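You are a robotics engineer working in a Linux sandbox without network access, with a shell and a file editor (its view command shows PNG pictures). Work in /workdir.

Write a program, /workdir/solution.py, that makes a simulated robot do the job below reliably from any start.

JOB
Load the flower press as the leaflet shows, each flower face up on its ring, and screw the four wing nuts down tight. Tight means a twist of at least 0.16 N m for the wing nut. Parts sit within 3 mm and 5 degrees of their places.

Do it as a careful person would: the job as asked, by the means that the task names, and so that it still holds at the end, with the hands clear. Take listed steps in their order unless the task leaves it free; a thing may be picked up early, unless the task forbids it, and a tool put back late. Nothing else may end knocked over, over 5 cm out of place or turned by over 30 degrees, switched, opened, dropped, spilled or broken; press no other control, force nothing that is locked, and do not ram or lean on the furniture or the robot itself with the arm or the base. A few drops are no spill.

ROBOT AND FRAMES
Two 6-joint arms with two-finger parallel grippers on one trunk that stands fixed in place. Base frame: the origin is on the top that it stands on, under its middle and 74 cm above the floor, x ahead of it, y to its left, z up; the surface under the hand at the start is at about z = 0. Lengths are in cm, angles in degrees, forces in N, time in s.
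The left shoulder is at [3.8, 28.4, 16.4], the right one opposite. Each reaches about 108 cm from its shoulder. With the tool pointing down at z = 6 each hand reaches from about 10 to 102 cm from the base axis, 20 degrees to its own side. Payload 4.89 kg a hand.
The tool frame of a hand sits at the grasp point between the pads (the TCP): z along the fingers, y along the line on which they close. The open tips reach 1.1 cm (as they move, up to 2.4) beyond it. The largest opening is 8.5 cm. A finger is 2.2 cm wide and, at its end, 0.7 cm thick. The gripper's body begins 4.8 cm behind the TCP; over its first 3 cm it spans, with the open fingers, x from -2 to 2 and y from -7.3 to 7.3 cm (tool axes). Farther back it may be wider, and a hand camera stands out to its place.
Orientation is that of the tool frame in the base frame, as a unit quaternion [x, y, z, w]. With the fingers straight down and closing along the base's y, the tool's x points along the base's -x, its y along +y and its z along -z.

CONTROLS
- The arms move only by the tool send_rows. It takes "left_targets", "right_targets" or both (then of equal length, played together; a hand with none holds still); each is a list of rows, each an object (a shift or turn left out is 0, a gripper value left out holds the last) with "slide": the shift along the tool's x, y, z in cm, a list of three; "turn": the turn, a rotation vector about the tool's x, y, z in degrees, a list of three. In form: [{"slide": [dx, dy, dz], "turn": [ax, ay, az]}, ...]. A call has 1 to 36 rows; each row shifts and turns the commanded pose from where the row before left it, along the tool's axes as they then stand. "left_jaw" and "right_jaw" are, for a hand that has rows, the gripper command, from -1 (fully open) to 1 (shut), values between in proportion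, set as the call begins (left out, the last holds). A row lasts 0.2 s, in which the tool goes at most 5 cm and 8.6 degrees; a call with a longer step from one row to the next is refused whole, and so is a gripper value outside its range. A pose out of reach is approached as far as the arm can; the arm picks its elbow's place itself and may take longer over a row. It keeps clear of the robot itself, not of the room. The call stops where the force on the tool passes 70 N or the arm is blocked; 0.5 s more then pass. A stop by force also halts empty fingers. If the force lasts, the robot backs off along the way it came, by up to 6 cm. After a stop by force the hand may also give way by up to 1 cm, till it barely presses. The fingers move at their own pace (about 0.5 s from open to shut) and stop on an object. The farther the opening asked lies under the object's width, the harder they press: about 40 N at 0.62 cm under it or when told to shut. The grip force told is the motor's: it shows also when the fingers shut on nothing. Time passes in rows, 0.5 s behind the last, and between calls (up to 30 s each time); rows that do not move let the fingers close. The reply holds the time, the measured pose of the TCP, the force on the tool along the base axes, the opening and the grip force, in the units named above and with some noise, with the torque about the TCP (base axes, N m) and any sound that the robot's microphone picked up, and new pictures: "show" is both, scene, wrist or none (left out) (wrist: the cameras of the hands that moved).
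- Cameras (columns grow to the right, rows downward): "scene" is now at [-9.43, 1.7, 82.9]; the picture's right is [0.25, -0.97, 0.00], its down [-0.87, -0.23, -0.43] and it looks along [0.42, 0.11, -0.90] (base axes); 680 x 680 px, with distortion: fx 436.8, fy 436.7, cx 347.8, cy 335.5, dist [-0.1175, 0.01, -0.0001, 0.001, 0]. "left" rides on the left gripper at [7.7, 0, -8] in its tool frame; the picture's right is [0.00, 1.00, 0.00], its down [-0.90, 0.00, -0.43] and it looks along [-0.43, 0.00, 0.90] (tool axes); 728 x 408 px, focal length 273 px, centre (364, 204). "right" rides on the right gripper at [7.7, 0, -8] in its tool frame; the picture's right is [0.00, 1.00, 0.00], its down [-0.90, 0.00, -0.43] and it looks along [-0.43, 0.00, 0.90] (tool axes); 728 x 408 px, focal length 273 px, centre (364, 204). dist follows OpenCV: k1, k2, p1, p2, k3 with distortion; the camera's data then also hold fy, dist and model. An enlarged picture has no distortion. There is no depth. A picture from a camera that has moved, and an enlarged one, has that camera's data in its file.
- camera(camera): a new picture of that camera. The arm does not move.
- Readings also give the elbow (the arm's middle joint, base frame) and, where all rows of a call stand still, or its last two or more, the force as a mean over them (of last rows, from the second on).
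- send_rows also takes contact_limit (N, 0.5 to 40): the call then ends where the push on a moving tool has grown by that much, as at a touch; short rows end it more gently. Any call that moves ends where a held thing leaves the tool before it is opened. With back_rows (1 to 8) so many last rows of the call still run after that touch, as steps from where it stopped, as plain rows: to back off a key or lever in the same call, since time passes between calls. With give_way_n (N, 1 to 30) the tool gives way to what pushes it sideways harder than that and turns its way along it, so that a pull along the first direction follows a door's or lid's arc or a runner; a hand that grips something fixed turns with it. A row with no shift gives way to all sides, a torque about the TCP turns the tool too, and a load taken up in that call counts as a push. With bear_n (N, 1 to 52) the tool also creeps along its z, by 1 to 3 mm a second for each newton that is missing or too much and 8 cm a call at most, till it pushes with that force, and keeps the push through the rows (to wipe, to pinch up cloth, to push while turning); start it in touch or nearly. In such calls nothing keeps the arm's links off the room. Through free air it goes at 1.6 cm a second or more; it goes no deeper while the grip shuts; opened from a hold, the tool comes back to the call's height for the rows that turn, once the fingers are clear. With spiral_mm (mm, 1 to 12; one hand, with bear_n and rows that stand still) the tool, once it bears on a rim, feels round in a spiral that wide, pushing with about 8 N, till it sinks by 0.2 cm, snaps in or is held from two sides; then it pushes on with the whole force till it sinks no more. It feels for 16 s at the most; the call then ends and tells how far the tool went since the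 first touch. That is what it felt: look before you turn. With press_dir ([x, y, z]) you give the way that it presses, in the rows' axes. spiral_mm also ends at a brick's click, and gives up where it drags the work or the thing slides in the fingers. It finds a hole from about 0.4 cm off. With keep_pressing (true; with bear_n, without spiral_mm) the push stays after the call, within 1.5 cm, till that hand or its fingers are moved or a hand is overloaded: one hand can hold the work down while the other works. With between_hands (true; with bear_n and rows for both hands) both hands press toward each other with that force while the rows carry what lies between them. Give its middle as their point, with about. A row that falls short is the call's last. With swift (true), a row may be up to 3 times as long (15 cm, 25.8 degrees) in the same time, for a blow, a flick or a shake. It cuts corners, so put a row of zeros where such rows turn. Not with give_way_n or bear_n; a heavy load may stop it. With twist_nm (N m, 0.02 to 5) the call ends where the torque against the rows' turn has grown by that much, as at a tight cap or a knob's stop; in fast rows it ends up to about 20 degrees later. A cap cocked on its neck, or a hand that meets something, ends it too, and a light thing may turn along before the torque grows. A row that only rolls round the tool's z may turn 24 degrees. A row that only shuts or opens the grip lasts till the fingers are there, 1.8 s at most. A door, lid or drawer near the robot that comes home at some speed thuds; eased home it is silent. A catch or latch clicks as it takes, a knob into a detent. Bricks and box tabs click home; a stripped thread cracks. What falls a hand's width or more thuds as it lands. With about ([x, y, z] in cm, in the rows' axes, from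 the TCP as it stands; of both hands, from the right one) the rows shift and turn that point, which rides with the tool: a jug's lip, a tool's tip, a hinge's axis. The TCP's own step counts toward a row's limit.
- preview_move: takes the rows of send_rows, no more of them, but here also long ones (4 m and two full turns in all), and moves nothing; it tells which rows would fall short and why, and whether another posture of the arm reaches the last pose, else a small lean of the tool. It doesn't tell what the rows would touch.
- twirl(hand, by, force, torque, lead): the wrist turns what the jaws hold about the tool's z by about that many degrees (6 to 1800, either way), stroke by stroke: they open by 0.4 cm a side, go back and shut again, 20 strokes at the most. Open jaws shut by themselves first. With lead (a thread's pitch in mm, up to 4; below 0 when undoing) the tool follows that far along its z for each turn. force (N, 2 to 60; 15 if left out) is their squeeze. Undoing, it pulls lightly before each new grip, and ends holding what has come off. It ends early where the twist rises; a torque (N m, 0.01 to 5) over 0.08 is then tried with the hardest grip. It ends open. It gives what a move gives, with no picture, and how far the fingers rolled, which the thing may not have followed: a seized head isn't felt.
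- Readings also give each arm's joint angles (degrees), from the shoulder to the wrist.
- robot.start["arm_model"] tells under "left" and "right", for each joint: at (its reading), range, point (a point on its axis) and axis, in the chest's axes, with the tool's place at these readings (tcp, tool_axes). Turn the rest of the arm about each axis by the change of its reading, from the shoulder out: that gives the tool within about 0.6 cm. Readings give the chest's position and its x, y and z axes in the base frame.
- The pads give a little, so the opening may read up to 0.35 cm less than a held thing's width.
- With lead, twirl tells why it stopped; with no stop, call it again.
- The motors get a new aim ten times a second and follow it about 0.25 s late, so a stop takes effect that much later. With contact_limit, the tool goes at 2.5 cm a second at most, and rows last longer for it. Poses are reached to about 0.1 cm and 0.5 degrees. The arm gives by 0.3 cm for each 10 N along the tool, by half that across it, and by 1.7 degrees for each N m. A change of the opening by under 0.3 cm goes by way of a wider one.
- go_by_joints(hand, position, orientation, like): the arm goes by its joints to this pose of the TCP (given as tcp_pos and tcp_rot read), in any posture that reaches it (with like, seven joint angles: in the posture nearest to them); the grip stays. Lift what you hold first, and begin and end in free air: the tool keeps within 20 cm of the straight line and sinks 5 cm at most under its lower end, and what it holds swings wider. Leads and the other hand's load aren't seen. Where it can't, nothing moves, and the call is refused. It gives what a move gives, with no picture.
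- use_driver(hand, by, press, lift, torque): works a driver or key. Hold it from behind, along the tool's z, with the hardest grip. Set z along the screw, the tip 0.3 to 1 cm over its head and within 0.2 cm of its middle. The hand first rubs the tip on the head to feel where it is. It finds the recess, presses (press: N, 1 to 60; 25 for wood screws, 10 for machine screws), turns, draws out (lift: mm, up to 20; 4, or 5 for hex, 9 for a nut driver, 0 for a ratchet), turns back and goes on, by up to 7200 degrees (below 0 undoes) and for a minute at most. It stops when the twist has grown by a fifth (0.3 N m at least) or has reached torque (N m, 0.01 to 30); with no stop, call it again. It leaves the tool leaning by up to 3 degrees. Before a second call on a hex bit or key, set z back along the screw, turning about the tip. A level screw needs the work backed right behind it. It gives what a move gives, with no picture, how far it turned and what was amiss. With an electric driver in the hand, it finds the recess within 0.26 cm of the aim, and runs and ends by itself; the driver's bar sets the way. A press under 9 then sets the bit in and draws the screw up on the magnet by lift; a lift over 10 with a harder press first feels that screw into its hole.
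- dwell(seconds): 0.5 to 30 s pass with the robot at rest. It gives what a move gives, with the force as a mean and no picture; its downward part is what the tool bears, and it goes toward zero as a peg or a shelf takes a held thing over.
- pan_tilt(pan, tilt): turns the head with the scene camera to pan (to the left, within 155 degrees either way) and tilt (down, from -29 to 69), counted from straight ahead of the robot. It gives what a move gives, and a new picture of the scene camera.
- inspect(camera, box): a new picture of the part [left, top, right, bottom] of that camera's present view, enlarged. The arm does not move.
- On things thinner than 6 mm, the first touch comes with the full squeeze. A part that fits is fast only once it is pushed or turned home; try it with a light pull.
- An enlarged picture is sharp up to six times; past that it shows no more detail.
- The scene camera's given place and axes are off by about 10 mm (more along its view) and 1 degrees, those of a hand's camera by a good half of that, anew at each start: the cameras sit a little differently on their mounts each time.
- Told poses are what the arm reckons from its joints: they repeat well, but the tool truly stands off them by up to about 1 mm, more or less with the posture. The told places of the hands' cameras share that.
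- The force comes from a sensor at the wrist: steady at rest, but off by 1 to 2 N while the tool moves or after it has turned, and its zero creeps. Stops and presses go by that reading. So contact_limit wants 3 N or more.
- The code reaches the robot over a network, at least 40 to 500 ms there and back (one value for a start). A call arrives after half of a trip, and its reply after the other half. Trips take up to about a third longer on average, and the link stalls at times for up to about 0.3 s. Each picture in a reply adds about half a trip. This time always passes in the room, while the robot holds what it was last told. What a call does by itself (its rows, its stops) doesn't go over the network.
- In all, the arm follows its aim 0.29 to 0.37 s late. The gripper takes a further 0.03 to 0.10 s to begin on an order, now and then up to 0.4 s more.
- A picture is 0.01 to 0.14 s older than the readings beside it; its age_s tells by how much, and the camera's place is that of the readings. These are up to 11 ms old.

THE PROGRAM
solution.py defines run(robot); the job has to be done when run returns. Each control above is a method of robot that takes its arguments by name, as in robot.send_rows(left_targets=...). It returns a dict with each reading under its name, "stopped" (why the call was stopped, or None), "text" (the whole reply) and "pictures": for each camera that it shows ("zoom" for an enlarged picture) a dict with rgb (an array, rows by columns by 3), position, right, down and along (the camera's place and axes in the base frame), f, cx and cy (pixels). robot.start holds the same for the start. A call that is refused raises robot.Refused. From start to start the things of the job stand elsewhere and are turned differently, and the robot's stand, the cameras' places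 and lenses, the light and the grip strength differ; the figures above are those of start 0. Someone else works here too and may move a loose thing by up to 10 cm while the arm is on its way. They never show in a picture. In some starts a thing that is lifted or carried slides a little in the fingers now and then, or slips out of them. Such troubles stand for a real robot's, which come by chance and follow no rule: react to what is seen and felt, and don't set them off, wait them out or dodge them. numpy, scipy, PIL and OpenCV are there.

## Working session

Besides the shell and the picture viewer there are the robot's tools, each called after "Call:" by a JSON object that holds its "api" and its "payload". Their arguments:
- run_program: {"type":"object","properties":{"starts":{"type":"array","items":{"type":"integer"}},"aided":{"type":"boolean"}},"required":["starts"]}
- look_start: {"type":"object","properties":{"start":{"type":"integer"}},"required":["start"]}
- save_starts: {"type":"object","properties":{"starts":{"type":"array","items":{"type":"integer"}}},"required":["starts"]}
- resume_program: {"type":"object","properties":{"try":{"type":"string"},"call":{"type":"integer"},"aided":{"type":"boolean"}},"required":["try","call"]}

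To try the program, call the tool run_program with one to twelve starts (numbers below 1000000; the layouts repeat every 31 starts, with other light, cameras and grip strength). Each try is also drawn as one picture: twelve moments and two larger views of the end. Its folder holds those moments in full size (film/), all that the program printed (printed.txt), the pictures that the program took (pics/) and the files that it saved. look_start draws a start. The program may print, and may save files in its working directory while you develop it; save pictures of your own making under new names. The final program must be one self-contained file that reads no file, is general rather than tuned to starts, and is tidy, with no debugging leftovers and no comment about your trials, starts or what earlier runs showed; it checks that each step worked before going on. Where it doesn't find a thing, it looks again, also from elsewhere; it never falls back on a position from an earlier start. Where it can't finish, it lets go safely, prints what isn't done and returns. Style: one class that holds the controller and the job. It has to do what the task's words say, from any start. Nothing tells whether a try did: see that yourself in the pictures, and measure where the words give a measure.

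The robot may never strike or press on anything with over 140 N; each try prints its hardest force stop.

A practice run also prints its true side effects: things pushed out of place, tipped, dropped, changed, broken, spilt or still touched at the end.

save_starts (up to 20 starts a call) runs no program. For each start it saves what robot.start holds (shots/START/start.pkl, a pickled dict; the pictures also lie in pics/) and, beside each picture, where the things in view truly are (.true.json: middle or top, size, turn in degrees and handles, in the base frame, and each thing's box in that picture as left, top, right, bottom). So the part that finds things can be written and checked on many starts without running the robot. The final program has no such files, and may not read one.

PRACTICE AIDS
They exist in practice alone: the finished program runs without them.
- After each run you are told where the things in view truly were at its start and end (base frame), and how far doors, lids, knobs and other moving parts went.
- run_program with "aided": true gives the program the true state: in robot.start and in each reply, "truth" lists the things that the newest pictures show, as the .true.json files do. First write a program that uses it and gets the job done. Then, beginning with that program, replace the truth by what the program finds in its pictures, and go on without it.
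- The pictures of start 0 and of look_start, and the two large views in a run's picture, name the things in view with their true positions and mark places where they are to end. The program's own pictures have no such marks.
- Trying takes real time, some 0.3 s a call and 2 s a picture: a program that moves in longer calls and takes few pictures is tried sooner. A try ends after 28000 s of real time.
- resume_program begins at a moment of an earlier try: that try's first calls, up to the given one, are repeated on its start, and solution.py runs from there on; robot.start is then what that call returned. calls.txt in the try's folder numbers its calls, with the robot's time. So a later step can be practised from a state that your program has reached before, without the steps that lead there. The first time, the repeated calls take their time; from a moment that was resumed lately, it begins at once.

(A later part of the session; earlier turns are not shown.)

Call:
{"api": "run_program", "payload": {"starts": [16,17,18,19,20,21,22,23,24,25]}}

```text
start 16: the program ran to its end; ended at 1524 s after 1322 calls; force stops 0; side effects: none; picture: runs/066_start16/film.png
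truly, at the start (base frame, cm): blotter pad middle [27.3, 30.8, 2.9], turned -87.0 degrees; blotter pad middle [25.2, 56.2, 2.9], turned -79.0 degrees; blotter pad middle [49.0, 42.3, 2.9], turned -101.0 degrees; daisy head middle [44.1, 28.7, 2.3], turned -88.0 degrees; daisy head middle [44.4, 21.5, 2.3], turned -88.0 degrees; daisy head middle [44.7, 14.3, 2.3], turned -88.0 degrees; daisy head middle [45.0, 7.1, 2.3], turned -88.0 degrees; gerbera head middle [45.3, -0.9, 2.3], turned -88.0 degrees; press top board middle [31.1, -5.7, 4.6], turned -93.0 degrees; washer middle [22.9, -20.5, 1.9], turned -88.0 degrees; washer middle [27.8, -20.3, 1.9], turned -88.0 degrees; washer middle [32.8, -20.2, 1.9], turned -88.0 degrees; washer middle [37.8, -20.0, 1.9], turned -88.0 degrees; wing nut middle [47.5, -33.5, 1.0], turned -109.0 degrees; wing nut middle [45.0, -22.8, 1.0], turned -72.0 degrees; wing nut middle [10.3, -23.3, 1.0], turned 151.0 degrees
truly, at the end (base frame, cm): blotter pad middle [30.5, 13.0, 3.3], turned -90.0 degrees; blotter pad middle [30.6, 13.0, 2.1], turned -90.0 degrees; blotter pad middle [30.6, 12.9, 4.5], turned 0.0 degrees; daisy head middle [27.6, 15.9, 2.7], turned -102.0 degrees; daisy head middle [33.4, 10.2, 2.7], turned -102.0 degrees; daisy head middle [33.5, 16.0, 2.7], turned -12.0 degrees; press top board middle [30.5, 13.0, 7.0], turned -90.0 degrees; washer middle [24.3, 19.3, 6.2], turned -19.0 degrees; washer middle [36.7, 6.8, 6.2], turned -35.0 degrees; washer middle [36.7, 19.2, 6.2], turned -30.0 degrees; wing nut middle [24.3, 6.8, 7.3], turned -111.0 degrees; wing nut middle [36.7, 19.2, 7.3], turned -116.0 degrees; wing nut middle [36.7, 6.8, 7.3], turned 140.0 degrees; wing nut middle [24.3, 19.2, 7.3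], turned -98.0 degrees; rest block middle [49.0, 42.3, 1.3], turned -101.0 degrees; rest block middle [25.2, 56.2, 1.3], turned -79.0 degrees
The press is loaded and its four wing nuts are tight.

start 17: the program ran to its end; ended at 1611 s after 1290 calls; force stops 0; side effects: none; picture: runs/066_start17/film.png
truly, at the start (base frame, cm): blotter pad middle [25.6, 30.6, 2.9], turned -58.0 degrees; blotter pad middle [26.3, 52.6, 2.9], turned -101.0 degrees; blotter pad middle [51.0, 39.2, 2.9], turned -81.0 degrees; daisy head middle [44.7, 24.2, 2.3], turned -98.0 degrees; daisy head middle [43.8, 17.0, 2.3], turned -98.0 degrees; daisy head middle [42.9, 9.9, 2.3], turned -98.0 degrees; daisy head middle [41.9, 2.8, 2.3], turned -98.0 degrees; gerbera head middle [40.9, -5.2, 2.3], turned -98.0 degrees; press top board middle [22.6, -6.7, 4.6], turned -89.0 degrees; washer middle [25.2, -25.6, 1.9], turned -89.0 degrees; washer middle [30.2, -25.6, 1.9], turned -89.0 degrees; washer middle [35.2, -25.5, 1.9], turned -89.0 degrees; washer middle [40.2, -25.4, 1.9], turned -89.0 degrees; wing nut middle [20.7, -18.9, 1.0], turned -55.0 degrees; wing nut middle [55.1, -28.8, 1.0], turned -143.0 degrees; wing nut middle [53.8, -23.3, 1.0], turned 91.0 degrees
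truly, at the end (base frame, cm): blotter pad middle [30.5, 13.0, 2.1], turned -90.0 degrees; blotter pad middle [30.5, 13.0, 3.3], turned -90.0 degrees; blotter pad middle [30.4, 12.9, 4.5], turned 0.0 degrees; daisy head middle [27.6, 15.9, 2.7], turned -113.0 degrees; daisy head middle [33.4, 16.0, 2.7], turned -23.0 degrees; press top board middle [30.5, 13.0, 7.0], turned -90.0 degrees; washer middle [24.3, 19.2, 6.2], turned -16.0 degrees; washer middle [36.6, 6.8, 6.2], turned -32.0 degrees; washer middle [36.7, 19.2, 6.2], turned -27.0 degrees; wing nut middle [24.3, 6.8, 7.3], turned -100.0 degrees; wing nut middle [36.7, 6.8, 7.3], turned -112.0 degrees; wing nut middle [24.3, 19.2, 7.3], turned 81.0 degrees; wing nut middle [36.7, 19.2, 7.3], turned -113.0 degrees; rest block middle [26.3, 52.6, 1.3], turned -101.0 degrees; rest block middle [50.1, 39.0, 1.3], turned -81.0 degrees; rest block middle [25.6, 30.6, 1.3], turned -58.0 degrees
The press is loaded and its four wing nuts are tight.

start 18: the program ran to its end; ended at 164 s after 125 calls; force stops 0; side effects: none; picture: runs/066_start18/film.png
truly, at the start (base frame, cm): blotter pad middle [23.2, 28.0, 2.9], turned -67.0 degrees; blotter pad middle [23.8, 56.0, 2.9], turned -79.0 degrees; blotter pad middle [43.7, 42.0, 2.9], turned -92.0 degrees; daisy head middle [42.8, 19.3, 2.3], turned -94.0 degrees; daisy head middle [42.3, 12.1, 2.3], turned -94.0 degrees; daisy head middle [41.9, 4.9, 2.3], turned -94.0 degrees; daisy head middle [41.4, -2.3, 2.3], turned -94.0 degrees; gerbera head middle [40.9, -10.3, 2.3], turned -94.0 degrees; press top board middle [20.5, -1.0, 4.6], turned -71.0 degrees; washer middle [23.9, -20.1, 1.9], turned -94.0 degrees; washer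 middle [28.9, -20.4, 1.9], turned -94.0 degrees; washer middle [33.9, -20.8, 1.9], turned -94.0 degrees; washer middle [38.9, -21.1, 1.9], turned -94.0 degrees; wing nut middle [47.1, -26.9, 1.0], turned -123.0 degrees; wing nut middle [45.1, -21.5, 1.0], turned 23.0 degrees; wing nut middle [12.5, -16.6, 1.0], turned 126.0 degrees
truly, at the end (base frame, cm): blotter pad middle [23.2, 28.0, 2.9], turned -67.0 degrees; blotter pad middle [23.8, 56.0, 2.9], turned -79.0 degrees; blotter pad middle [30.5, 13.1, 3.2], turned -90.0 degrees; daisy head middle [42.8, 19.3, 2.3], turned -94.0 degrees; daisy head middle [42.3, 12.1, 2.3], turned -94.0 degrees; daisy head middle [41.9, 4.9, 2.3], turned -94.0 degrees; daisy head middle [41.4, -2.3, 2.3], turned -94.0 degrees; gerbera head middle [40.9, -10.3, 2.3], turned -94.0 degrees; press top board middle [20.5, -1.0, 4.6], turned -71.0 degrees; washer middle [23.9, -20.1, 1.9], turned -94.0 degrees; washer middle [28.9, -20.4, 1.9], turned -94.0 degrees; washer middle [33.9, -20.8, 1.9], turned -94.0 degrees; washer middle [38.9, -21.1, 1.9], turned -94.0 degrees; wing nut middle [47.1, -26.9, 1.0], turned -123.0 degrees; wing nut middle [45.1, -21.5, 1.0], turned 23.0 degrees; wing nut middle [12.5, -16.6, 1.0], turned 126.0 degrees
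Stopped: the pad is not to be seen on its place in the press. Not done: the first pad, the daisies, the second pad, the gerbera, the third pad, the top board, the washers, putting on the wing nuts, tightening wing nut 1, tightening wing nut 2, tightening wing nut 3, tightening wing nut 4.

start 19: the program ran to its end; ended at 816 s after 625 calls; force stops 0; side effects: none; picture: runs/066_start19/film.png
truly, at the start (base frame, cm): blotter pad middle [21.3, 29.0, 2.9], turned -90.0 degrees; blotter pad middle [36.1, 56.3, 2.9], turned -90.0 degrees; blotter pad middle [48.8, 39.3, 2.9], turned -93.0 degrees; daisy head middle [44.3, 27.3, 2.3], turned -91.0 degrees; daisy head middle [44.3, 20.1, 2.3], turned -91.0 degrees; daisy head middle [44.2, 12.9, 2.3], turned -91.0 degrees; daisy head middle [44.1, 5.7, 2.3], turned -91.0 degrees; gerbera head middle [44.1, -2.3, 2.3], turned -91.0 degrees; press top board middle [30.4, -6.1, 4.6], turned -80.0 degrees; washer middle [25.8, -22.0, 1.9], turned -86.0 degrees; washer middle [30.8, -21.6, 1.9], turned -86.0 degrees; washer middle [35.8, -21.3, 1.9], turned -86.0 degrees; washer middle [40.8, -20.9, 1.9], turned -86.0 degrees; wing nut middle [17.5, -14.3, 1.0], turned 4.0 degrees; wing nut middle [12.4, -26.2, 1.0], turned 71.0 degrees; wing nut middle [44.1, -31.2, 0.7], turned -170.0 degrees
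truly, at the end (base frame, cm): blotter pad middle [30.4, 13.1, 2.1], turned -90.0 degrees; blotter pad middle [30.5, 12.9, 3.3], turned -90.0 degrees; blotter pad middle [30.6, 13.0, 4.5], turned 0.0 degrees; press top board middle [30.5, 12.9, 7.0], turned -90.0 degrees; washer middle [24.3, 19.2, 6.2], turned -16.0 degrees; washer middle [36.7, 6.8, 6.2], turned -32.0 degrees; washer middle [36.7, 19.2, 6.2], turned -27.0 degrees; washer middle [24.3, 6.9, 6.2], turned -20.0 degrees; wing nut middle [36.7, 19.2, 8.1], turned 65.0 degrees; wing nut middle [12.4, -26.2, 1.0], turned 71.0 degrees; wing nut middle [14.2, -31.7, 1.0], turned -38.0 degrees; wing nut middle [44.1, -31.2, 0.7], turned -170.0 degrees; rest block middle [36.1, 56.3, 1.3], turned -90.0 degrees; rest block middle [48.8, 39.3, 1.3], turned -93.0 degrees; rest block middle [21.3, 29.0, 1.3], turned -90.0 degrees; parts board middle [33.5, -24.2, 0.9], turned -86.0 degrees
Trying again: a nut is not where it was
Trying again: a nut is not where it was
Trying again: a nut is not where it was
Trying again: a nut is not where it was
Trying again: a nut is not where it was
Stopped: a nut is not where it was. Not done: putting on the wing nuts, tightening wing nut 1, tightening wing nut 2, tightening wing nut 3, tightening wing nut 4.

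start 20: the program ran to its end; ended at 536 s after 347 calls; force stops 0; side effects: none; picture: runs/066_start20/film.png
truly, at the start (base frame, cm): blotter pad middle [14.9, 23.0, 2.9], turned -125.0 degrees; blotter pad middle [24.2, 51.7, 2.9], turned -98.0 degrees; blotter pad middle [44.6, 41.6, 2.9], turned -112.0 degrees; daisy head middle [47.0, 20.9, 2.3], turned -97.0 degrees; daisy head middle [46.1, 13.8, 2.3], turned -97.0 degrees; daisy head middle [45.2, 6.6, 2.3], turned -97.0 degrees; daisy head middle [44.3, -0.5, 2.3], turned -97.0 degrees; gerbera head middle [43.4, -8.5, 2.3], turned -97.0 degrees; press top board middle [28.7, -7.3, 4.6], turned -79.0 degrees; washer middle [22.4, -24.7, 1.9], turned -85.0 degrees; washer middle [27.4, -24.3, 1.9], turned -85.0 degrees; washer middle [32.4, -23.8, 1.9], turned -85.0 degrees; washer middle [37.3, -23.3, 1.9], turned -85.0 degrees; wing nut middle [12.7, -1.6, 1.0], turned -148.0 degrees; wing nut middle [42.7, -14.9, 1.0], turned 174.0 degrees; wing nut middle [45.7, -23.0, 1.0], turned 40.0 degrees
truly, at the end (base frame, cm): blotter pad middle [14.9, 23.0, 2.9], turned -125.0 degrees; blotter pad middle [30.5, 13.0, 2.2], turned -90.0 degrees; blotter pad middle [30.5, 13.0, 3.3], turned 0.0 degrees; gerbera head middle [30.5, 13.0, 3.9], turned -81.0 degrees; press top board middle [28.7, -7.3, 4.6], turned -79.0 degrees; washer middle [22.4, -24.7, 1.9], turned -85.0 degrees; washer middle [27.4, -24.3, 1.9], turned -85.0 degrees; washer middle [32.4, -23.8, 1.9], turned -85.0 degrees; washer middle [37.3, -23.3, 1.9], turned -85.0 degrees; wing nut middle [12.7, -1.6, 1.0], turned -148.0 degrees; wing nut middle [15.9, -35.1, 1.0], turned -141.0 degrees; wing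 nut middle [42.7, -14.9, 1.0], turned 174.0 degrees; wing nut middle [45.7, -23.0, 1.0], turned 40.0 degrees
Trying again: no hand has room to take a pad to the press
Trying again: no hand has room to take a pad to the press
Trying again: no hand has room to take a pad to the press
Trying again: no hand has room to take a pad to the press
Trying again: no hand has room to take a pad to the press
Stopped: no hand has room to take a pad to the press. Not done: the third pad, the top board, the washers, putting on the wing nuts, tightening wing nut 1, tightening wing nut 2, tightening wing nut 3, tightening wing nut 4.

start 21: the program ran to its end; ended at 736 s after 620 calls; force stops 0; side effects: none; picture: runs/066_start21/film.png
truly, at the start (base frame, cm): blotter pad middle [25.5, 31.3, 2.9], turned -75.0 degrees; blotter pad middle [33.5, 55.0, 2.9], turned -94.0 degrees; blotter pad middle [53.3, 38.2, 2.9], turned -80.0 degrees; daisy head middle [44.3, 20.3, 2.3], turned -93.0 degrees; daisy head middle [44.0, 13.1, 2.3], turned -93.0 degrees; daisy head middle [43.7, 5.9, 2.3], turned -93.0 degrees; daisy head middle [43.3, -1.3, 2.3], turned -93.0 degrees; gerbera head middle [43.0, -9.3, 2.3], turned -93.0 degrees; press top board middle [28.8, -4.7, 4.6], turned -98.0 degrees; washer middle [18.7, -20.3, 1.9], turned -89.0 degrees; washer middle [23.7, -20.2, 1.9], turned -89.0 degrees; washer middle [28.7, -20.1, 1.9], turned -89.0 degrees; washer middle [33.7, -19.9, 1.9], turned -89.0 degrees; wing nut middle [7.7, -3.8, 1.0], turned -2.0 degrees; wing nut middle [55.2, -30.6, 1.0], turned -55.0 degrees; wing nut middle [13.7, -27.6, 1.0], turned 51.0 degrees
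truly, at the end (base frame, cm): blotter pad middle [30.5, 13.0, 2.1], turned -90.0 degrees; blotter pad middle [30.5, 13.0, 3.3], turned -90.0 degrees; blotter pad middle [30.5, 13.0, 4.5], turned 90.0 degrees; press top board middle [30.6, 13.0, 7.0], turned -90.0 degrees; washer middle [24.3, 19.2, 6.2], turned -17.0 degrees; washer middle [36.7, 6.9, 6.2], turned -32.0 degrees; washer middle [24.3, 6.8, 6.2], turned -21.0 degrees; wing nut middle [7.7, -3.8, 1.0], turned -2.0 degrees; wing nut middle [36.7, 19.2, 8.1], turned -117.0 degrees; wing nut middle [13.7, -27.6, 1.0], turned 51.0 degrees; wing nut middle [25.1, -29.0, 1.4], turned 90.0 degrees; rest block middle [33.5, 55.0, 1.3], turned -94.0 degrees; rest block middle [25.5, 31.3, 1.3], turned -75.0 degrees; rest block middle [53.3, 38.2, 1.3], turned -80.0 degrees
Trying again: a nut is not where it was
Trying again: a nut is not where it was
Trying again: a nut is not where it was
Trying again: a nut is not where it was
Trying again: a nut is not where it was
Stopped: a nut is not where it was. Not done: putting on the wing nuts, tightening wing nut 1, tightening wing nut 2, tightening wing nut 3, tightening wing nut 4.

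start 22: the program ran to its end; ended at 875 s after 751 calls; force stops 0; side effects: none; picture: runs/066_start22/film.png
truly, at the start (base frame, cm): blotter pad middle [23.1, 29.0, 2.9], turned -102.0 degrees; blotter pad middle [24.4, 53.5, 2.9], turned -89.0 degrees; blotter pad middle [53.5, 39.0, 2.9], turned -73.0 degrees; daisy head middle [48.0, 17.0, 2.3], turned -102.0 degrees; daisy head middle [46.5, 10.0, 2.3], turned -102.0 degrees; daisy head middle [45.1, 2.9, 2.3], turned -102.0 degrees; daisy head middle [43.6, -4.1, 2.3], turned -102.0 degrees; gerbera head middle [42.0, -12.0, 2.3], turned -102.0 degrees; press top board middle [21.9, -4.0, 4.6], turned -124.0 degrees; washer middle [25.0, -22.2, 1.9], turned -90.0 degrees; washer middle [30.0, -22.2, 1.9], turned -90.0 degrees; washer middle [35.0, -22.2, 1.9], turned -90.0 degrees; washer middle [40.0, -22.2, 1.9], turned -90.0 degrees; wing nut middle [30.7, -29.8, 1.8], turned -156.0 degrees; wing nut middle [46.7, -24.9, 1.0], turned 157.0 degrees; wing nut middle [29.2, -38.6, 1.0], turned 55.0 degrees
truly, at the end (base frame, cm): blotter pad middle [30.8, 13.0, 2.1], turned -90.0 degrees; blotter pad middle [30.6, 13.2, 4.5], turned -90.0 degrees; blotter pad middle [30.5, 13.3, 3.3], turned -90.0 degrees; daisy head middle [33.6, 10.2, 2.7], turned 34.0 degrees; press top board middle [30.6, 13.1, 7.0], turned -90.0 degrees; washer middle [25.1, -22.1, 1.9], turned -89.0 degrees; washer middle [26.4, 6.0, 6.2], turned -144.0 degrees; washer middle [36.7, 19.3, 6.2], turned -27.0 degrees; washer middle [40.0, -21.6, 1.9], turned -89.0 degrees; wing nut middle [30.9, -29.6, 1.8], turned -155.0 degrees; wing nut middle [46.7, -24.9, 1.0], turned 157.0 degrees; wing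 nut middle [29.2, -38.6, 1.0], turned 55.0 degrees; rest block middle [24.4, 53.5, 1.3], turned -89.0 degrees; rest block middle [53.5, 39.0, 1.3], turned -73.0 degrees; rest block middle [23.1, 29.0, 1.3], turned -102.0 degrees; parts board middle [32.6, -24.7, 0.9], turned -89.0 degrees
Trying again: the washer has slipped out
Trying again: the right hand did not get to [27. 14. 19.]: stopped in row 13 (right hand): the held thing left the tool; the commanded pose is now the measured one
Trying again: the washer has slipped out
Trying again: the washer has slipped out
Trying again: the washer did not come along
Trying again: the washer did not come along
Stopped: the washer did not come along. Not done: the washers, putting on the wing nuts, tightening wing nut 1, tightening wing nut 2, tightening wing nut 3, tightening wing nut 4.

start 23: the program ran to its end; ended at 999 s after 723 calls; force stops 0; side effects: none; picture: runs/066_start23/film.png
truly, at the start (base frame, cm): blotter pad middle [23.9, 32.1, 2.9], turned -95.0 degrees; blotter pad middle [26.8, 55.4, 2.9], turned -83.0 degrees; blotter pad middle [47.5, 37.2, 2.9], turned -81.0 degrees; daisy head middle [39.3, 24.4, 2.3], turned -87.0 degrees; daisy head middle [39.6, 17.2, 2.3], turned -87.0 degrees; daisy head middle [40.0, 10.0, 2.3], turned -87.0 degrees; daisy head middle [40.4, 2.8, 2.3], turned -87.0 degrees; gerbera head middle [40.8, -5.2, 2.3], turned -87.0 degrees; press top board middle [19.2, -3.7, 4.6], turned -92.0 degrees; washer middle [20.0, -22.2, 1.9], turned -90.0 degrees; washer middle [25.0, -22.2, 1.9], turned -90.0 degrees; washer middle [30.0, -22.2, 1.9], turned -90.0 degrees; washer middle [35.0, -22.2, 1.9], turned -90.0 degrees; wing nut middle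 [40.5, -19.4, 1.0], turned -49.0 degrees; wing nut middle [32.8, -4.9, 1.0], turned 126.0 degrees; wing nut middle [8.5, -19.4, 1.0], turned 163.0 degrees
truly, at the end (base frame, cm): blotter pad middle [25.5, 13.0, 3.3], turned -90.0 degrees; blotter pad middle [25.5, 13.0, 2.1], turned -180.0 degrees; press top board middle [25.5, 13.1, 7.0], turned -90.0 degrees; washer middle [19.3, 19.2, 6.2], turned -149.0 degrees; washer middle [31.7, 6.8, 6.2], turned -26.0 degrees; washer middle [19.3, 6.8, 6.2], turned -15.0 degrees; washer middle [31.7, 19.2, 6.2], turned -22.0 degrees; wing nut middle [31.7, 19.2, 8.1], turned -41.0 degrees; wing nut middle [19.3, 6.8, 8.1], turned 111.0 degrees; wing nut middle [31.7, 6.8, 8.1], turned 127.0 degrees; wing nut middle [19.3, -3.7, 3.5], turned -162.0 degrees
Trying again: a nut is not where it was
Trying again: the right hand has no room at the place for a nut
Trying again: no hand has room to grip a nut
Trying again: no hand has room to grip a nut
Trying again: no hand has room to grip a nut
Trying again: no hand has room to grip a nut
Stopped: no hand has room to grip a nut. Not done: putting on the wing nuts, tightening wing nut 1, tightening wing nut 2, tightening wing nut 3, tightening wing nut 4.

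start 24: the program ran to its end; ended at 2436 s after 1727 calls; force stops 0; side effects: none; picture: runs/066_start24/film.png
truly, at the start (base frame, cm): blotter pad middle [22.7, 32.6, 2.9], turned -106.0 degrees; blotter pad middle [23.3, 53.3, 2.9], turned -82.0 degrees; blotter pad middle [51.4, 40.5, 2.9], turned -66.0 degrees; daisy head middle [41.3, 21.1, 2.3], turned -86.0 degrees; daisy head middle [41.8, 13.9, 2.3], turned -86.0 degrees; daisy head middle [42.3, 6.7, 2.3], turned -86.0 degrees; daisy head middle [42.8, -0.5, 2.3], turned -86.0 degrees; gerbera head middle [43.4, -8.5, 2.3], turned -86.0 degrees; press top board middle [19.5, -1.3, 4.6], turned -55.0 degrees; washer middle [28.4, -27.6, 1.9], turned -84.0 degrees; washer middle [33.4, -27.0, 1.9], turned -84.0 degrees; washer middle [38.3, -26.5, 1.9], turned -84.0 degrees; washer middle [43.3, -25.9, 1.9], turned -84.0 degrees; wing nut middle [20.3, -27.9, 1.0], turned -40.0 degrees; wing nut middle [8.8, -20.9, 1.0], turned 117.0 degrees; wing nut middle [4.7, -13.3, 1.0], turned 2.0 degrees
truly, at the end (base frame, cm): blotter pad middle [30.5, 13.0, 3.3], turned -90.0 degrees; blotter pad middle [30.5, 13.1, 2.1], turned -90.0 degrees; blotter pad middle [30.5, 13.0, 4.5], turned -180.0 degrees; daisy head middle [33.5, 10.1, 2.7], turned -160.0 degrees; daisy head middle [27.5, 10.1, 2.7], turned 140.0 degrees; daisy head middle [27.5, 15.9, 2.7], turned -101.0 degrees; daisy head middle [33.4, 15.9, 2.7], turned 19.0 degrees; gerbera head middle [30.5, 13.0, 3.9], turned -101.0 degrees; press top board middle [30.6, 12.9, 7.0], turned 0.0 degrees; washer middle [24.3, 19.2, 6.2], turned -16.0 degrees; washer middle [36.7, 19.2, 6.2], turned -27.0 degrees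; washer middle [24.3, 6.7, 6.2], turned -20.0 degrees; washer middle [36.7, 6.8, 6.2], turned -33.0 degrees; wing nut middle [24.3, 19.2, 7.3], turned 137.0 degrees; wing nut middle [36.7, 6.8, 7.3], turned 138.0 degrees; wing nut middle [24.3, 6.8, 7.3], turned 76.0 degrees
Trying again: the daisy did not come along
The press is loaded and its four wing nuts are tight.

start 25: the program ran to its end; ended at 1517 s after 1238 calls; force stops 0; side effects: none; picture: runs/066_start25/film.png
truly, at the start (base frame, cm): blotter pad middle [23.6, 32.3, 2.9], turned -72.0 degrees; blotter pad middle [20.2, 53.9, 2.9], turned -101.0 degrees; blotter pad middle [50.4, 40.2, 2.9], turned -68.0 degrees; daisy head middle [40.8, 23.0, 2.3], turned -80.0 degrees; daisy head middle [42.1, 15.9, 2.3], turned -80.0 degrees; daisy head middle [43.4, 8.8, 2.3], turned -80.0 degrees; daisy head middle [44.8, 1.7, 2.3], turned -80.0 degrees; gerbera head middle [46.2, -6.1, 2.3], turned -80.0 degrees; press top board middle [18.2, -4.7, 4.6], turned -64.0 degrees; washer middle [19.9, -20.3, 1.9], turned -95.0 degrees; washer middle [24.9, -20.7, 1.9], turned -95.0 degrees; washer middle [29.9, -21.1, 1.9], turned -95.0 degrees; washer middle [34.9, -21.5, 1.9], turned -95.0 degrees; wing nut middle [42.8, -24.5, 1.0], turned -131.0 degrees; wing nut middle [9.7, -21.4, 1.0], turned -25.0 degrees; wing nut middle [23.2, -24.6, 1.8], turned 7.0 degrees
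truly, at the end (base frame, cm): blotter pad middle [30.5, 13.1, 2.1], turned 180.0 degrees; blotter pad middle [30.5, 13.0, 3.3], turned -90.0 degrees; blotter pad middle [30.4, 13.0, 4.5], turned -180.0 degrees; daisy head middle [27.5, 10.2, 2.7], turned 116.0 degrees; daisy head middle [27.6, 15.9, 2.7], turned -124.0 degrees; press top board middle [30.5, 13.0, 7.0], turned -90.0 degrees; washer middle [36.7, 6.7, 6.2], turned -32.0 degrees; washer middle [24.3, 19.3, 6.2], turned -18.0 degrees; washer middle [36.7, 19.2, 6.2], turned -28.0 degrees; wing nut middle [36.7, 19.2, 7.3], turned -110.0 degrees; wing nut middle [36.7, 6.8, 7.3], turned -38.0 degrees; wing nut middle [24.3, 19.2, 7.3], turned -44.0 degrees; wing nut middle [24.3, 6.8, 7.3], turned -91.0 degrees; rest block middle [50.4, 40.2, 1.3], turned -68.0 degrees; rest block middle [23.6, 32.3, 1.3], turned -72.0 degrees
The press is loaded and its four wing nuts are tight.
```

```bash
cd /workdir; cp -r src dev/src_066; for s in 18 19 20; do echo == $s; ls runs/066_start$s | head -30 | tr '\n' ' '; grep -vE "preview|brass|stroke|held at" runs/066_start$s/log.txt | tail -32 | cut -c1-220; done
```

```text
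== 18
calls.txt ck_s1_100.pkl film film.png log.txt pics printed.txt solution.py text.txt [41s #39] readings right [ 0.04  0.01  0.01  0.02 -0.01] 0.017
[41s #39] calibrate right 8 [-0.02  0.22 -0.78  0.06 -0.09  0.18] [30.51 13.04  1.8 ] 0.013 0.013
[93s #85] readings left [-0.1   0.01  0.   -0.06 -0.01] 0.015
[93s #85] calibrate left 8 [ 0.33  0.11  0.02 -0.21 -0.61 -0.36] [30.53 12.99  1.8 ] 0.03 0.019
[120s #100] head [-0.03  0.51  0.04 -0.13 -0.07  0.71] 0.011
[120s #100] [('pot', 58, 62), ('leaflet', 52, 1), ('wall', 72, 1), ('stack', 31, 13), ('bolts', 31, 13), ('pad', 44, 42), ('pad', 24, 56), ('pad', 23, 28), ('board', 20, -1), ('daisy', 43, 19), ('daisy', 42, -2), ('daisy
[120s #100] checkpoint s1
[120s #101] plan 0.087 left [43.66 41.96] -1 90 90.03
[127s #104] close 0.9 [43.71 41.99  3.2   0.    0.   -1.94]
[140s #112] head sees 0.994
[140s #112] grip change [ 0.16 -0.05  0.   -0.    0.    0.8 ]
[141s #113] down left [30.38, 6.4, 16.17] F [0.0, -0.5, 0.0] T [-0.01, -0.02, 0.01] w 0.68 19.1 
[144s #114] down left [30.32, 6.57, 11.68] F [0.1, -0.1, -0.4] T [0.03, 0.01, 0.01] w 0.68 19.3 
[144s #115] head sees 0.989
[144s #115] grip change [-0.06  0.07 -0.   -0.   -0.    0.06]
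[145s #116] down left [30.38, 6.78, 10.46] F [-0.1, 0.1, -0.2] T [-0.02, -0.02, 0.0] w 0.68 19.7 
[152s #120] head sees 0.961
[152s #120] laid pad [ 0.14  0.18  0.92 -5.57  5.66 -0.32]
[152s #120] Traceback (most recent call last):
  File "solution.py", line 1815, in work
    steps[0][1]()
    ~~~~~~~~~~~^^
  File "solution.py", line 1779, in attempt
    return step(*arguments)
  File "solution.py", line 1262, in lay_pad
    raise LookupError("the pad is not to be seen on its place in the press")
LookupError: the pad is not to be seen on its place in the press

== 19
calls.txt ck_s1_100.pkl ck_s2_120.pkl ck_s3_254.pkl ck_s4_276.pkl ck_s5_316.pkl ck_s6_336.pkl ck_s7_358.pkl ck_s8_496.pkl film film.png log.txt pics printed.txt solution.py text.txt [804s #617] pick nut right [ 44.02 -31.06   1.  ] nut 32.517 0 1.5 0
[808s #620] sight nut 0.317 [ 44.33 -30.69   1.  ] -170.816
[808s #620] sight nut 0.317 [ 44.33 -30.69   1.  ] -170.816
[808s #620] sight nut 0.221 [ 44.33 -30.71   1.8 ] -171.715
[808s #620] Traceback (most recent call last):
  File "solution.py", line 1815, in work
    steps[0][1]()
    ~~~~~~~~~~~^^
  File "solution.py", line 1795, in fill
    self.require(any(self.attempt(put_next) for _ in range(4 + TRIES)), "the parts do not stay in their places")
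                 ~~~^^^^^^^^^^^^^^^^^^^^^^^^^^^^^^^^^^^^^^^^^^^^^^^^^^
  File "solution.py", line 1795, in <genexpr>
    self.require(any(self.attempt(put_next) for _ in range(4 + TRIES)), "the parts do not stay in their places")
                     ~~~~~~~~~~~~^^^^^^^^^^
  File "solution.py", line 1785, in attempt
    return step(*arguments)
  File "solution.py", line 1792, in put_next
    put(empty[0])
    ~~~^^^^^^^^^^
  File "solution.py", line 1670, in lay_nut
    self.thread_on(self.pick("nut"), corner, 1.0)
                   ~~~~~~~~~^^^^^^^
  File "solution.py", line 1452, in pick
    self.take_up(plan)
    ~~~~~~~~~~~~^^^^^^
  File "solution.py", line 1388, in take_up
    self.locate(hand, thing, plan.grip, plan.yaw, plan.lean)
    ~~~~~~~~~~~^^^^^^^^^^^^^^^^^^^^^^^^^^^^^^^^^^^^^^^^^^^^^
  File "solution.py", line 1358, in locate
    raise RuntimeError(f"a {thing.kind} is not where it was")
RuntimeError: a nut is not where it was

== 20
calls.txt ck_s1_100.pkl ck_s2_120.pkl ck_s3_246.pkl ck_s4_266.pkl ck_s5_303.pkl film film.png log.txt pics printed.txt solution.py text.txt [393s #261] grip change [-0.07  0.01 -0.    0.   -0.    0.08]
[396s #262] down left [36.68, 13.06, 11.18] F [0.9, -0.8, -0.3] T [0.0, 0.0, 0.0] w 0.68 42.9 
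[403s #266] head sees 0.961
[403s #266] laid pad [ 0.03 -0.01 -0.1   0.08  0.01  0.52]
[403s #266] checkpoint s4
[411s #270] rings 1.0 [ 0.02 -0.02  0.    0.    0.    0.46] [(0.0, [0.0, 0.0])]
[411s #271] pick gerbera left [43.32 -8.03  2.3 ] gerbera 300 0 1.5 0
[416s #274] sight gerbera 1.0 [43.33 -8.35  2.3 ] 0.0
[418s #277] sight gerbera 1.0 [43.33 -8.27  2.3 ] 0.0
[418s #277] locate gerbera [43.33 -8.36  2.17] miss 0.042
[432s #285] gripped left [43.28, -8.37, 3.62] F [0.3, 0.1, 0.5] T [-0.03, 0.02, 0.0] w 5.36 0.7 
[434s #287] in hand gerbera 0.75 [-0.05 -0.02  0.   -0.    0.   -0.  ]
[440s #292] in hand gerbera 0.778 [-0.05 -0.    0.   -0.   -0.   -0.  ]
[453s #303] rings 0.867 [ 0.03 -0.06  0.    0.    0.    0.47] [(np.float64(1.0), [0.03, -0.06])]
[453s #303] checkpoint s5
[453s #303] SETBACK no hand has room to take a pad to the press
[463s #310] SETBACK no hand has room to take a pad to the press
[472s #317] SETBACK no hand has room to take a pad to the press
[481s #324] SETBACK no hand has room to take a pad to the press
[490s #331] SETBACK no hand has room to take a pad to the press
[500s #338] Traceback (most recent call last):
  File "solution.py", line 1815, in work
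    steps[0][1]()
    ~~~~~~~~~~~^^
  File "solution.py", line 1785, in attempt
    return step(*arguments)
  File "solution.py", line 1240, in lay_pad
    plan = self.plan_pad(self.stock("pad"), self.level)
  File "solution.py", line 1181, in plan_pad
    raise RuntimeError("no hand has room to take a pad to the press")
RuntimeError: no hand has room to take a pad to the press
```

```bash
cd /workdir; cat src/50_pads.py src/40_survey.py
```

```text
    # ---------------------------------------------------------------- pads

    def pinch_pose(self, side, flip, lift, tilt, depth, opening, pivot):
        """Tool pose whose lower finger carries the edge of a pad.

        side is the pad's frame when it lies flat: origin under its middle, x away from the hand. The
        pad is raised by the angle lift about a line pivot beyond its middle, the fingers slope by
        tilt and reach depth past the edge. flip picks the side of the hand that the camera is on.
        """
        edge = np.array([pivot, 0, 0]) + self.spin((0, 1, 0), lift) @ (-PAD_HALF - pivot, 0, 0)
        along, _, across = self.spin((0, 1, 0), tilt).T
        position = edge + across * opening / 2 - along * (self.tip_reach(opening) - depth)
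        return side @ self.frame(position, np.array([np.cross(flip * across, along), flip * across, along]).T)

    def scoop_path(self, pad, turn, flip):
        """Tool poses that bring a finger under a pad's overhanging edge and raise that edge."""
        side = self.flat((*pad[:2, 3], BLOCK_TOP), self.yaw_of(pad) + turn)
        under = self.pinch_pose(side, flip, -1.5, 45, 2.0, SCOOP_OPENING, BLOCK_HALF)
        outside = self.shifted(under, -2.7 * side[:3, 0])
        raised = [self.pinch_pose(side, flip, lift, tilt, depth, SCOOP_OPENING, BLOCK_HALF)
                  for lift, tilt, depth in ((2, 43, 2.2), (8, 40, 2.5), (16, 35, 2.9))]
        pinched = self.pinch_pose(side, flip, PAD_SLOPE, PAD_SLOPE, 3.3, PAD_THICK, BLOCK_HALF)
        return [self.shifted(outside, 5 * UP), outside, under, *raised, pinched, self.shifted(pinched, 4 * UP - side[:3, 0])]

    def lowering_path(self, side, flip, depth):
        """Tool poses that let the raised edge of a pad down and slide the finger out from under it."""
        return [self.pinch_pose(side @ self.frame((-back, 0, 0)), flip, lift, tilt, min(depth, most), LOWER_OPENING, PAD_HALF)
                for lift, tilt, most, back in ((25, 34, 2, 0.25), (19, 38, 1.8, 0.25), (14, 41, 1.6, 0.25), (10, 43, 1.4, 0.3),
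                                               (7, 45, 1.2, 0.35), (4.5, 45, 0.8, 0.35), (3, 45, 0.3, 0.35), (2.5, 45, -1, 0.35))]

    def pad_seat(self, hand, turn, height):
        return self.press[hand] @ self.flat((0, 0, height - BASE_TOP), turn)

    def tilted_pad(self, seat):
        """Pose of a pad's upper face when its far edge stands on a seat and its near edge is raised."""
        return self.nudged(seat, (PAD_HALF, 0, 0, 0, PAD_SLOPE, 0)) @ self.frame((-PAD_HALF, 0, PAD_THICK))

    def pad_grip(self, flip):
        """The usual pose of a pinched pad in the tool's frame, and spheres that cover the pad."""
        grip = np.linalg.inv(self.pinch_pose(np.eye(4), flip, PAD_SLOPE, PAD_SLOPE, PAD_DEPTH, PAD_THICK, PAD_HALF))
        grip = grip @ self.tilted_pad(np.eye(4))
        spots = [(x, y, -PAD_THICK / 2) for x, y in product(np.linspace(-6.6, 6.6, 7), repeat=2) if abs(x) + abs(y) < 11.5]
        return grip, np.c_[self.apply(grip, spots), np.full(len(spots), 0.9)]

    def pad_hover(self, seat, grip):
        shift = (BOLT_TOP + 1.5 - seat[2, 3]) * UP - 0.7 * seat[:3, 0]
        return self.shifted(self.tilted_pad(seat), shift) @ np.linalg.inv(grip)

    def pad_plans(self, pads, height):
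        """Choices of pad, hand and sides, those with the most room for taking and laying it first."""
        plans = []
        for hand, flip in product(self.arms, (1, -1)):
            grip, load = self.pad_grip(flip)
            seats = []
            for turn in (0, 90, 180, 270):
                seat = self.pad_seat(hand, turn, height)
                hover = self.pad_hover(seat, grip)
                path = self.line(hover, *self.lowering_path(seat, flip, PAD_DEPTH))
                room = self.clearance(hand, path, LOWER_OPENING, (self.stack, "table", "parked"), -0.6)
                if room > -0.6:
                    seats.append((min(room, self.in_view(hand, hover, seat[:3, 3]) - 4), seat, hover))
            for pad, turn in product(pads, (0, 90, 180, 270)):
                path = self.scoop_path(pad.pose, turn, flip)
                steps = self.line(*path[:3], *path[-2:])
                if self.clearance(hand, steps, SCOOP_OPENING, (pad, "parked"), -0.6) > -0.6:
                    free = self.clearance(hand, steps, SCOOP_OPENING, (pad, "table", "parked"))
                    self.load[hand] = load
                    lifted = self.clearance(hand, path[-1:], PAD_THICK, (pad, "parked")) + 0.8
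                    self.load[hand] = NO_LOAD
                    for room, seat, hover in seats if lifted > -0.6 else ():
                        change = np.abs(self.inverse(hand, hover) - self.inverse(hand, path[-1])).max()
                        plans.append(SimpleNamespace(merit=min(room, free, lifted, 1.5) - change / 200, pad=pad, hand=hand,
                                                     flip=flip, turn=turn, seat=seat, hover=hover, path=path))
        return sorted(plans, key=lambda plan: -plan.merit)

    def plan_pad(self, pads, height):
        """A way to take a pad to the press that the arm can follow to its end."""
        for least, self.swing in product((-0.5, -np.inf), SWINGS):
            for plan in takewhile(lambda plan: plan.merit > least, self.pad_plans(pads, height)[:15]):
                hand = plan.hand
                self.take_over(hand)
                self.load[hand] = self.pad_grip(plan.flip)[1]
                carry = next(self.routes(hand, plan.path[-1], plan.hover, PAD_THICK, (plan.pad,)), None)
                self.load[hand] = NO_LOAD
                lowering = self.lowering_path(self.shifted(plan.seat, -0.3 * UP - 0.5 * plan.seat[:3, 0]), plan.flip, PAD_DEPTH)
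                if carry and self.way_to(hand, *plan.path, *carry[1:], *lowering, opening=SCOOP_OPENING):
                    return plan
        raise RuntimeError("no hand has room to take a pad to the press")

    def seen_by_head(self, hand, expected, free):
        """A pad's pose near the press as the head camera sees it, in the reckoning of a hand, or None."""
        to_head = self.press["scene"] @ np.linalg.inv(self.press[hand])
        expected = to_head @ expected
        view = self.zoom("scene", expected[:3, 3], 10)
        chart = self.chart(view, expected, 10, 0.12)
        for pose in self.find_rings(chart, np.hypot(*self.grid(chart, 10)) < 4):
            turn = self.wrap(self.yaw_of(np.linalg.inv(expected) @ pose), 90)
            pose, share = self.fit([view], "pad", self.frame(pose[:3, 3], expected[:3, :3] @ self.spin(UP, turn)), free)
            self.debug("head sees", share)
            if share > 0.5:
                return np.linalg.inv(to_head) @ pose
        return None

    def pinch_pad(self, plan):
        """Measures a pad on its block, slips a finger under its edge and lifts it."""
        hand, pad = plan.hand, plan.pad
        self.travel(hand, plan.path[0], SCOOP_OPENING)
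        expected = self.flat((*pad.pose[:2, 3], BLOCK_TOP + PAD_THICK), self.yaw_of(pad.pose))
        pose, share = self.fit([self.zoom(hand, pad.pose[:3, 3], 8)], "pad", expected)
        self.debug("close", share, self.coordinates(pose))
        if share < 0.5:
            self.forget(pad)
            raise RuntimeError("a pad is not where it was")
        pad.pose = pose
        path = self.scoop_path(pose, plan.turn, plan.flip)
        self.move(hand, *path[:2], contact_limit=10)
        self.require(not self.now["stopped"] and not self.move(hand, path[2], step=0.8, contact_limit=8),
                     "a finger does not get under the pad")
        self.move(hand, *path[3:-1], step=1.3, swing=4)
        grip, spheres = self.pad_grip(plan.flip)
        self.held = SimpleNamespace(hand=hand, kind="pad", pose=grip, width=PAD_THICK, back=path[:-3:-1],
                                    opening=SCOOP_OPENING, away=path[-3::-1])
        self.set_jaws(hand, 0)
        self.move(hand, path[-1], step=1.5)
        pad.kind, pad.pose = "block", self.shifted(pose, -PAD_THICK * UP)
        self.require(self.still_held(hand), "the pad did not come along")
        self.load[hand] = spheres

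    def lower_pad(self, hand, seat):
        """Lets the far edge of the held pad down between the bolts; False if it catches on them."""
        rise = BOLT_TOP - seat[2, 3]
        for stages in ((rise, 0.7), (1.5, 0.55)), ((0.25, 0.3),):
            seen = self.seen_by_head(hand, self.pose(hand) @ self.held.pose, LEVEL)
            self.require(seen is not None, "the head camera does not see the held pad")
            self.debug("grip change", self.coordinates(np.linalg.inv(self.pose(hand) @ self.held.pose) @ seen))
            self.held.pose = np.linalg.inv(self.pose(hand)) @ seen
            for height, back in stages:
                goal = self.shifted(self.tilted_pad(seat), height * UP - back * seat[:3, 0]) @ np.linalg.inv(self.held.pose)
                self.move(hand, goal, step=0.5, swing=3, contact_limit=5)
                show(self, hand, "down")
                if self.gap(self.pose(hand), goal)[0] > 0.5:
                    return False
        return True

    def lay_pad(self):
        top = self.stack.pose[2, 3]
        plan = self.plan_pad(self.stock("pad"), self.level)
        hand, seat = plan.hand, plan.seat
        self.debug("plan", plan.merit, hand, plan.pad.pose[:2, 3], plan.flip, plan.turn, self.yaw_of(seat))
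        self.pinch_pad(plan)
        self.travel(hand, plan.hover)
        for tries_left in (2, 1, 0):
            if self.lower_pad(hand, seat):
                break
            self.slide(hand, (plan.hover[2, 3] - self.pose(hand)[2, 3]) * UP)
            self.require(tries_left, "the pad catches on the bolts")
        tips = self.apply(np.linalg.inv(self.held.pose), (0, 0, self.tip_reach(PAD_THICK)))
        path = self.lowering_path(seat @ self.frame((0, tips[1], top - self.level)), plan.flip, PAD_HALF + tips[0] + 0.2)
        self.release(hand, LOWER_OPENING)
        self.move(hand, *path, step=0.6, swing=4)
        self.move(hand, self.shifted(path[-1], 7 * UP - 3 * seat[:3, 0]), step=2)
        place = self.pad_seat(hand, 0, top + PAD_THICK)
        seen = self.seen_by_head(hand, place, FREE)
        if seen is None:
            self.park(hand)
            seen = self.seen_by_head(hand, place, FREE)
        if seen is not None: self.debug("laid pad", self.coordinates(np.linalg.inv(place) @ seen))
        if seen is None or (np.abs(self.coordinates(np.linalg.inv(place) @ seen)) > (0.5, 0.5, 1.0, 4, 4, 5)).any():
            raise LookupError("the pad is not to be seen on its place in the press")
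        self.level = top + PAD_THICK
        self.stack.pose = self.shifted(self.stack.pose, PAD_THICK * UP)

    # -------------------------------------------------------------- survey

    def note(self, kind, pose):
        """Keeps a thing in mind, or corrects the place of one that is known already."""
        if kind in ("pad", "board"):
            self.forget(*[block for block in self.known("block") if self.gap(block.pose, pose)[0] < 4])
        for thing in self.known(kind):
            distance = self.gap(thing.pose, pose)[0]
            if distance < 2.4:
                if distance > 1.2 or not thing.measured:
                    thing.pose, thing.measured = pose, False
                return thing
        self.things.append(SimpleNamespace(kind=kind, pose=pose, measured=False))
        return self.things[-1]

    def known(self, kind):
        return [thing for thing in self.things if thing.kind == kind]

    def forget(self, *gone):
        self.things = [thing for thing in self.things if not any(thing is other for other in gone)]

    def heading(self, hand, point):
        """Direction from an arm's foot to a point."""
        x, y, _ = np.asarray(point) - self.arms[hand].points[0]
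        return np.degrees(np.arctan2(y, x))

    def parking(self, hand):
        """Where a hand waits: high up, and swung outward as far as the other hand needs."""
        x, y, _ = self.arms[hand].points[0]
        swung = self.flat((x, y, 0), np.sign(y) * self.swing)
        return swung @ self.pointing_down((30 + self.swing / 4.5, 3 * np.sign(y), 40))

    def park(self, hand):
        if self.gap(self.pose(hand), self.parking(hand))[0] > 2:
            self.travel(hand, self.parking(hand))

    def take_over(self, hand):
        """Gets the other hand out of the way; if this one bars its way, this one withdraws first."""
        try:
            self.park(OTHER[hand])
        except RuntimeError:
            self.park(hand)
            self.park(OTHER[hand])
        self.busy = hand

    def overview(self):
        """Finds the press and the tall things near it with the head camera."""
        for hand in self.arms:
            self.slide(hand, (0, 0, max(0, 38 - self.pose(hand)[2, 3])), step=4)
        for hand in self.arms:
            self.park(hand)
        pan, tilt = self.now["head pan, tilt"]
        for turn in (20, -20, 0, None):
            view = self.look("scene")
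            bases = self.find_bases(view)
            if bases:
                break
            if turn is None:
                raise RuntimeError("the press is nowhere to be seen")
            self.call("pan_tilt", pan=pan + turn, tilt=tilt - 4)
        for pose in self.find_pots(view):
            self.note("pot", pose)
        for pose in self.find_leaflets(view):
            self.note("leaflet", pose)
            self.note("wall", self.flat(self.apply(pose, (LEAFLET_LENGTH, 0, 0))))
        seen = self.fit([view], "base", self.on_level(bases[0], BASE_TOP, view), reaches=(1.0, 0.6))[0]
        self.stack, self.bolts = self.note("stack", seen), self.note("bolts", seen)

    def on_level(self, pose, height, view):
        """pose moved along the line of sight to a height."""
        camera = view.pose[:3, 3]
        return self.flat(camera + (pose[:3, 3] - camera) * (height - camera[2]) / (pose[2, 3] - camera[2]),
                         self.yaw_of(pose))

    def match_readings(self, hand, tools, views):
        """Solves for the camera's mount, and for the small offset of its told places from the tool's readings."""
        terms = np.vstack([np.c_[tool[:3, :3], np.eye(3, 2)] for tool in tools])
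        gaps = np.concatenate([view.told[:3, 3] - tool[:3, 3] for tool, view in zip(tools, views)])
        known = np.r_[self.mounts[hand][:3, 3], 0, 0]
        change = np.linalg.lstsq(terms, gaps - terms @ known, rcond=0.1)[0]
        self.mounts[hand][:3, 3] += change[:3]
        self.offsets[hand] += (*change[3:], 0)
        self.debug("readings", hand, change, np.std(gaps - terms @ (known + change)))
        for view in views:
            view.told[:2, 3] -= change[3:]

    def calibrate(self, hand):
        """Looks at the press from several sides; solves for its place and for how the camera sits."""
        press = self.stack.pose
        home = self.heading(hand, press[:3, 3])
        tools, views, traces = [], [], []
        for turn, height, ahead, aside in ((0, 36, 8, 0), (-120, 26, 6, 6), (-120, 26, 10, -7), (0, 24, 6, -7),
                                           (0, 24, 6, 7), (120, 26, 10, 7), (120, 26, 6, -6), (60, 22, 5, 0)):
            place = press[:3, 3] + self.spin(UP, home + turn) @ (self.mounts[hand][0, 3] - ahead, aside, 0)
            goal = self.pointing_down((*place[:2], height + self.mounts[hand][2, 3]), home + turn)
            if self.clearance(hand, [goal]) < 1.5 or not self.way_to(hand, goal):
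                continue
            self.travel(hand, goal)
            view = self.zoom(hand, press[:3, 3], 13)
            for base in self.find_bases(view)[:1]:
                base, share = self.fit([view], "base", base, FREE, (0.4, 0.2, 0.15))
                if share > 0.5 and self.gap(base, press)[0] < 6:
                    tools.append(self.pose(hand))
                    views.append(view)
                    traces.append(self.trace(view, self.models["base"], base, 0.15))
                    press = self.on_level(base, BASE_TOP, view)
        if len(views) < 4:
            raise RuntimeError(f"the {hand} camera does not get a clear view of the press")
        self.match_readings(hand, tools, views)

        def errors(change):
            correction, pose = self.nudged(np.eye(4), change[:6]), self.nudged(press, change[6:] @ np.eye(6)[LEVEL])
            return np.concatenate([self.misfit(traced, view.told @ correction, pose)
                                   for traced, view in zip(traces, views)] + [change[:6] * 0.01])

        change = np.zeros(9)
        for scale in (0.5, 0.05):
            change = least_squares(errors, change, loss="soft_l1", f_scale=scale).x
        self.corrections[hand] = self.nudged(np.eye(4), change[:6])
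        self.press[hand] = self.nudged(press, change[6:] @ np.eye(6)[LEVEL])
        self.debug("calibrate", hand, len(views), change[:6], self.press[hand][:3, 3], self.yaw_of(self.press[hand]), np.median(np.abs(errors(change))))
        shift = self.press[hand][:3, 3] - self.stack.pose[:3, 3]
        for thing in self.known("leaflet") + self.known("wall") + self.known("pot"):
            thing.pose = self.shifted(thing.pose, shift)
        self.stack.pose = self.bolts.pose = self.press[hand]

    def calibrate_head(self):
        """Corrects the head camera's pose so that it sees the press where the hands found it."""
        press = self.press["scene"] = self.bolts.pose
        view = self.zoom("scene", press[:3, 3], 15)
        bases = self.find_bases(view)
        if not bases:
            raise RuntimeError("the head camera does not get a clear view of the press")
        base = self.fit([view], "base", bases[0], FLOATING, (0.4, 0.2, 0.15))[0]
        traced = self.trace(view, self.models["base"], base, 0.15)

        def errors(change):
            return np.concatenate([self.misfit(traced, self.nudged(view.told, change), press), change * 0.15])

        change = np.zeros(6)
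        for scale in (1.0, 0.1):
            change = least_squares(errors, change, loss="soft_l1", f_scale=scale).x
        self.corrections["scene"] = self.nudged(np.eye(4), change)
        self.debug("head", change, np.median(np.abs(errors(change))))

    def in_press(self, pose):
        """Whether a pose lies over the base or its tabs."""
        x, y, _ = np.abs(self.apply(np.linalg.inv(self.bolts.pose), pose[:3, 3]))
        return max(x, y) < BASE_HALF + 0.6 or (x < 1.5 and y < BASE_HALF + 2.5)

    def take_stock(self, view):
        """Notes the loose things in a whole picture, but not what is in the press or drawn on the leaflet."""
        chart = self.table_chart(view, 0)
        elsewhere = self.paper(chart) | ~self.table_top(chart)
        for kind, finder in self.finders.items():
            for pose in finder(view):
                behind = np.linalg.norm(chart.places - self.on_level(pose, 0, view)[:3, 3], axis=2) < 0.5
                heights = np.linspace(BASE_TOP, self.stack.pose[2, 3], 3)
                if not (elsewhere[behind].any() or any(self.in_press(self.on_level(pose, z, view)) for z in heights)):
                    self.note(kind, pose)
        if not self.known("pot"):
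            for pose in self.find_pots(view):
                self.note("pot", pose)

    def look_down(self, hand, target, height, yaw=None, slant=0):
        """Puts a hand's camera straight over a point; False if there is no room for that."""
        yaw = self.heading(hand, target) if yaw is None else yaw
        for turn in (0, 90, -90, 45, -45, 180):
            goal = self.viewpoint(hand, (*target[:2], height), yaw + turn, slant)
            if self.clearance(hand, [goal]) > 1.5 and self.way_to(hand, goal):
                self.travel(hand, goal)
                return True
        return False

    def survey(self, hand, spots=((4, 8, 180), (-12, 18, 0), (8, 32, 90)), height=44):
        """Looks over the hand's half of the table from above."""
        self.take_over(hand)
        side = np.sign(self.arms[hand].points[0][1])
        for ahead, aside, yaw in spots:
            if self.look_down(hand, self.bolts.pose[:3, 3] + (ahead, aside * side, 0), height, yaw * side):
                self.take_stock(self.look(hand))

    def stock(self, kind):
        """The known parts of a kind; if there are none, they are looked for from farther and from nearer."""
        closer = [(ahead, aside, 0) for ahead, aside in product((-14, 14), (10, 30, 48))]
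        if not self.known(kind):
            self.swing = SWINGS[-1]
            for hand in (self.busy, OTHER[self.busy]):
                self.park(hand)
            self.take_stock(self.look("scene"))
            self.swing = 0
        for hand, options in product((self.busy, OTHER[self.busy]), ({}, {"spots": closer, "height": 30})):
            if not self.known(kind):
                self.survey(hand, **options)
        if not self.known(kind):
            raise LookupError(f"no loose {kind} is to be seen")
        return self.known(kind)

    def get_ready(self):
        self.things = []
        self.overview()
        for hand in ("right", "left"):
            self.calibrate(hand)
            self.survey(hand)
            self.park(hand)
        self.calibrate_head()
        for first, second in combinations(self.known("washer"), 2):
            x, y, _ = second.pose[:3, 3] - first.pose[:3, 3]
            if abs(np.hypot(x, y) - WASHER_SPACING) < 0.4:
                self.rail = np.degrees(np.arctan2(y, x))
        self.debug([(t.kind, *t.pose[:2, 3].round().astype(int).tolist()) for t in self.things], self.rail)
```

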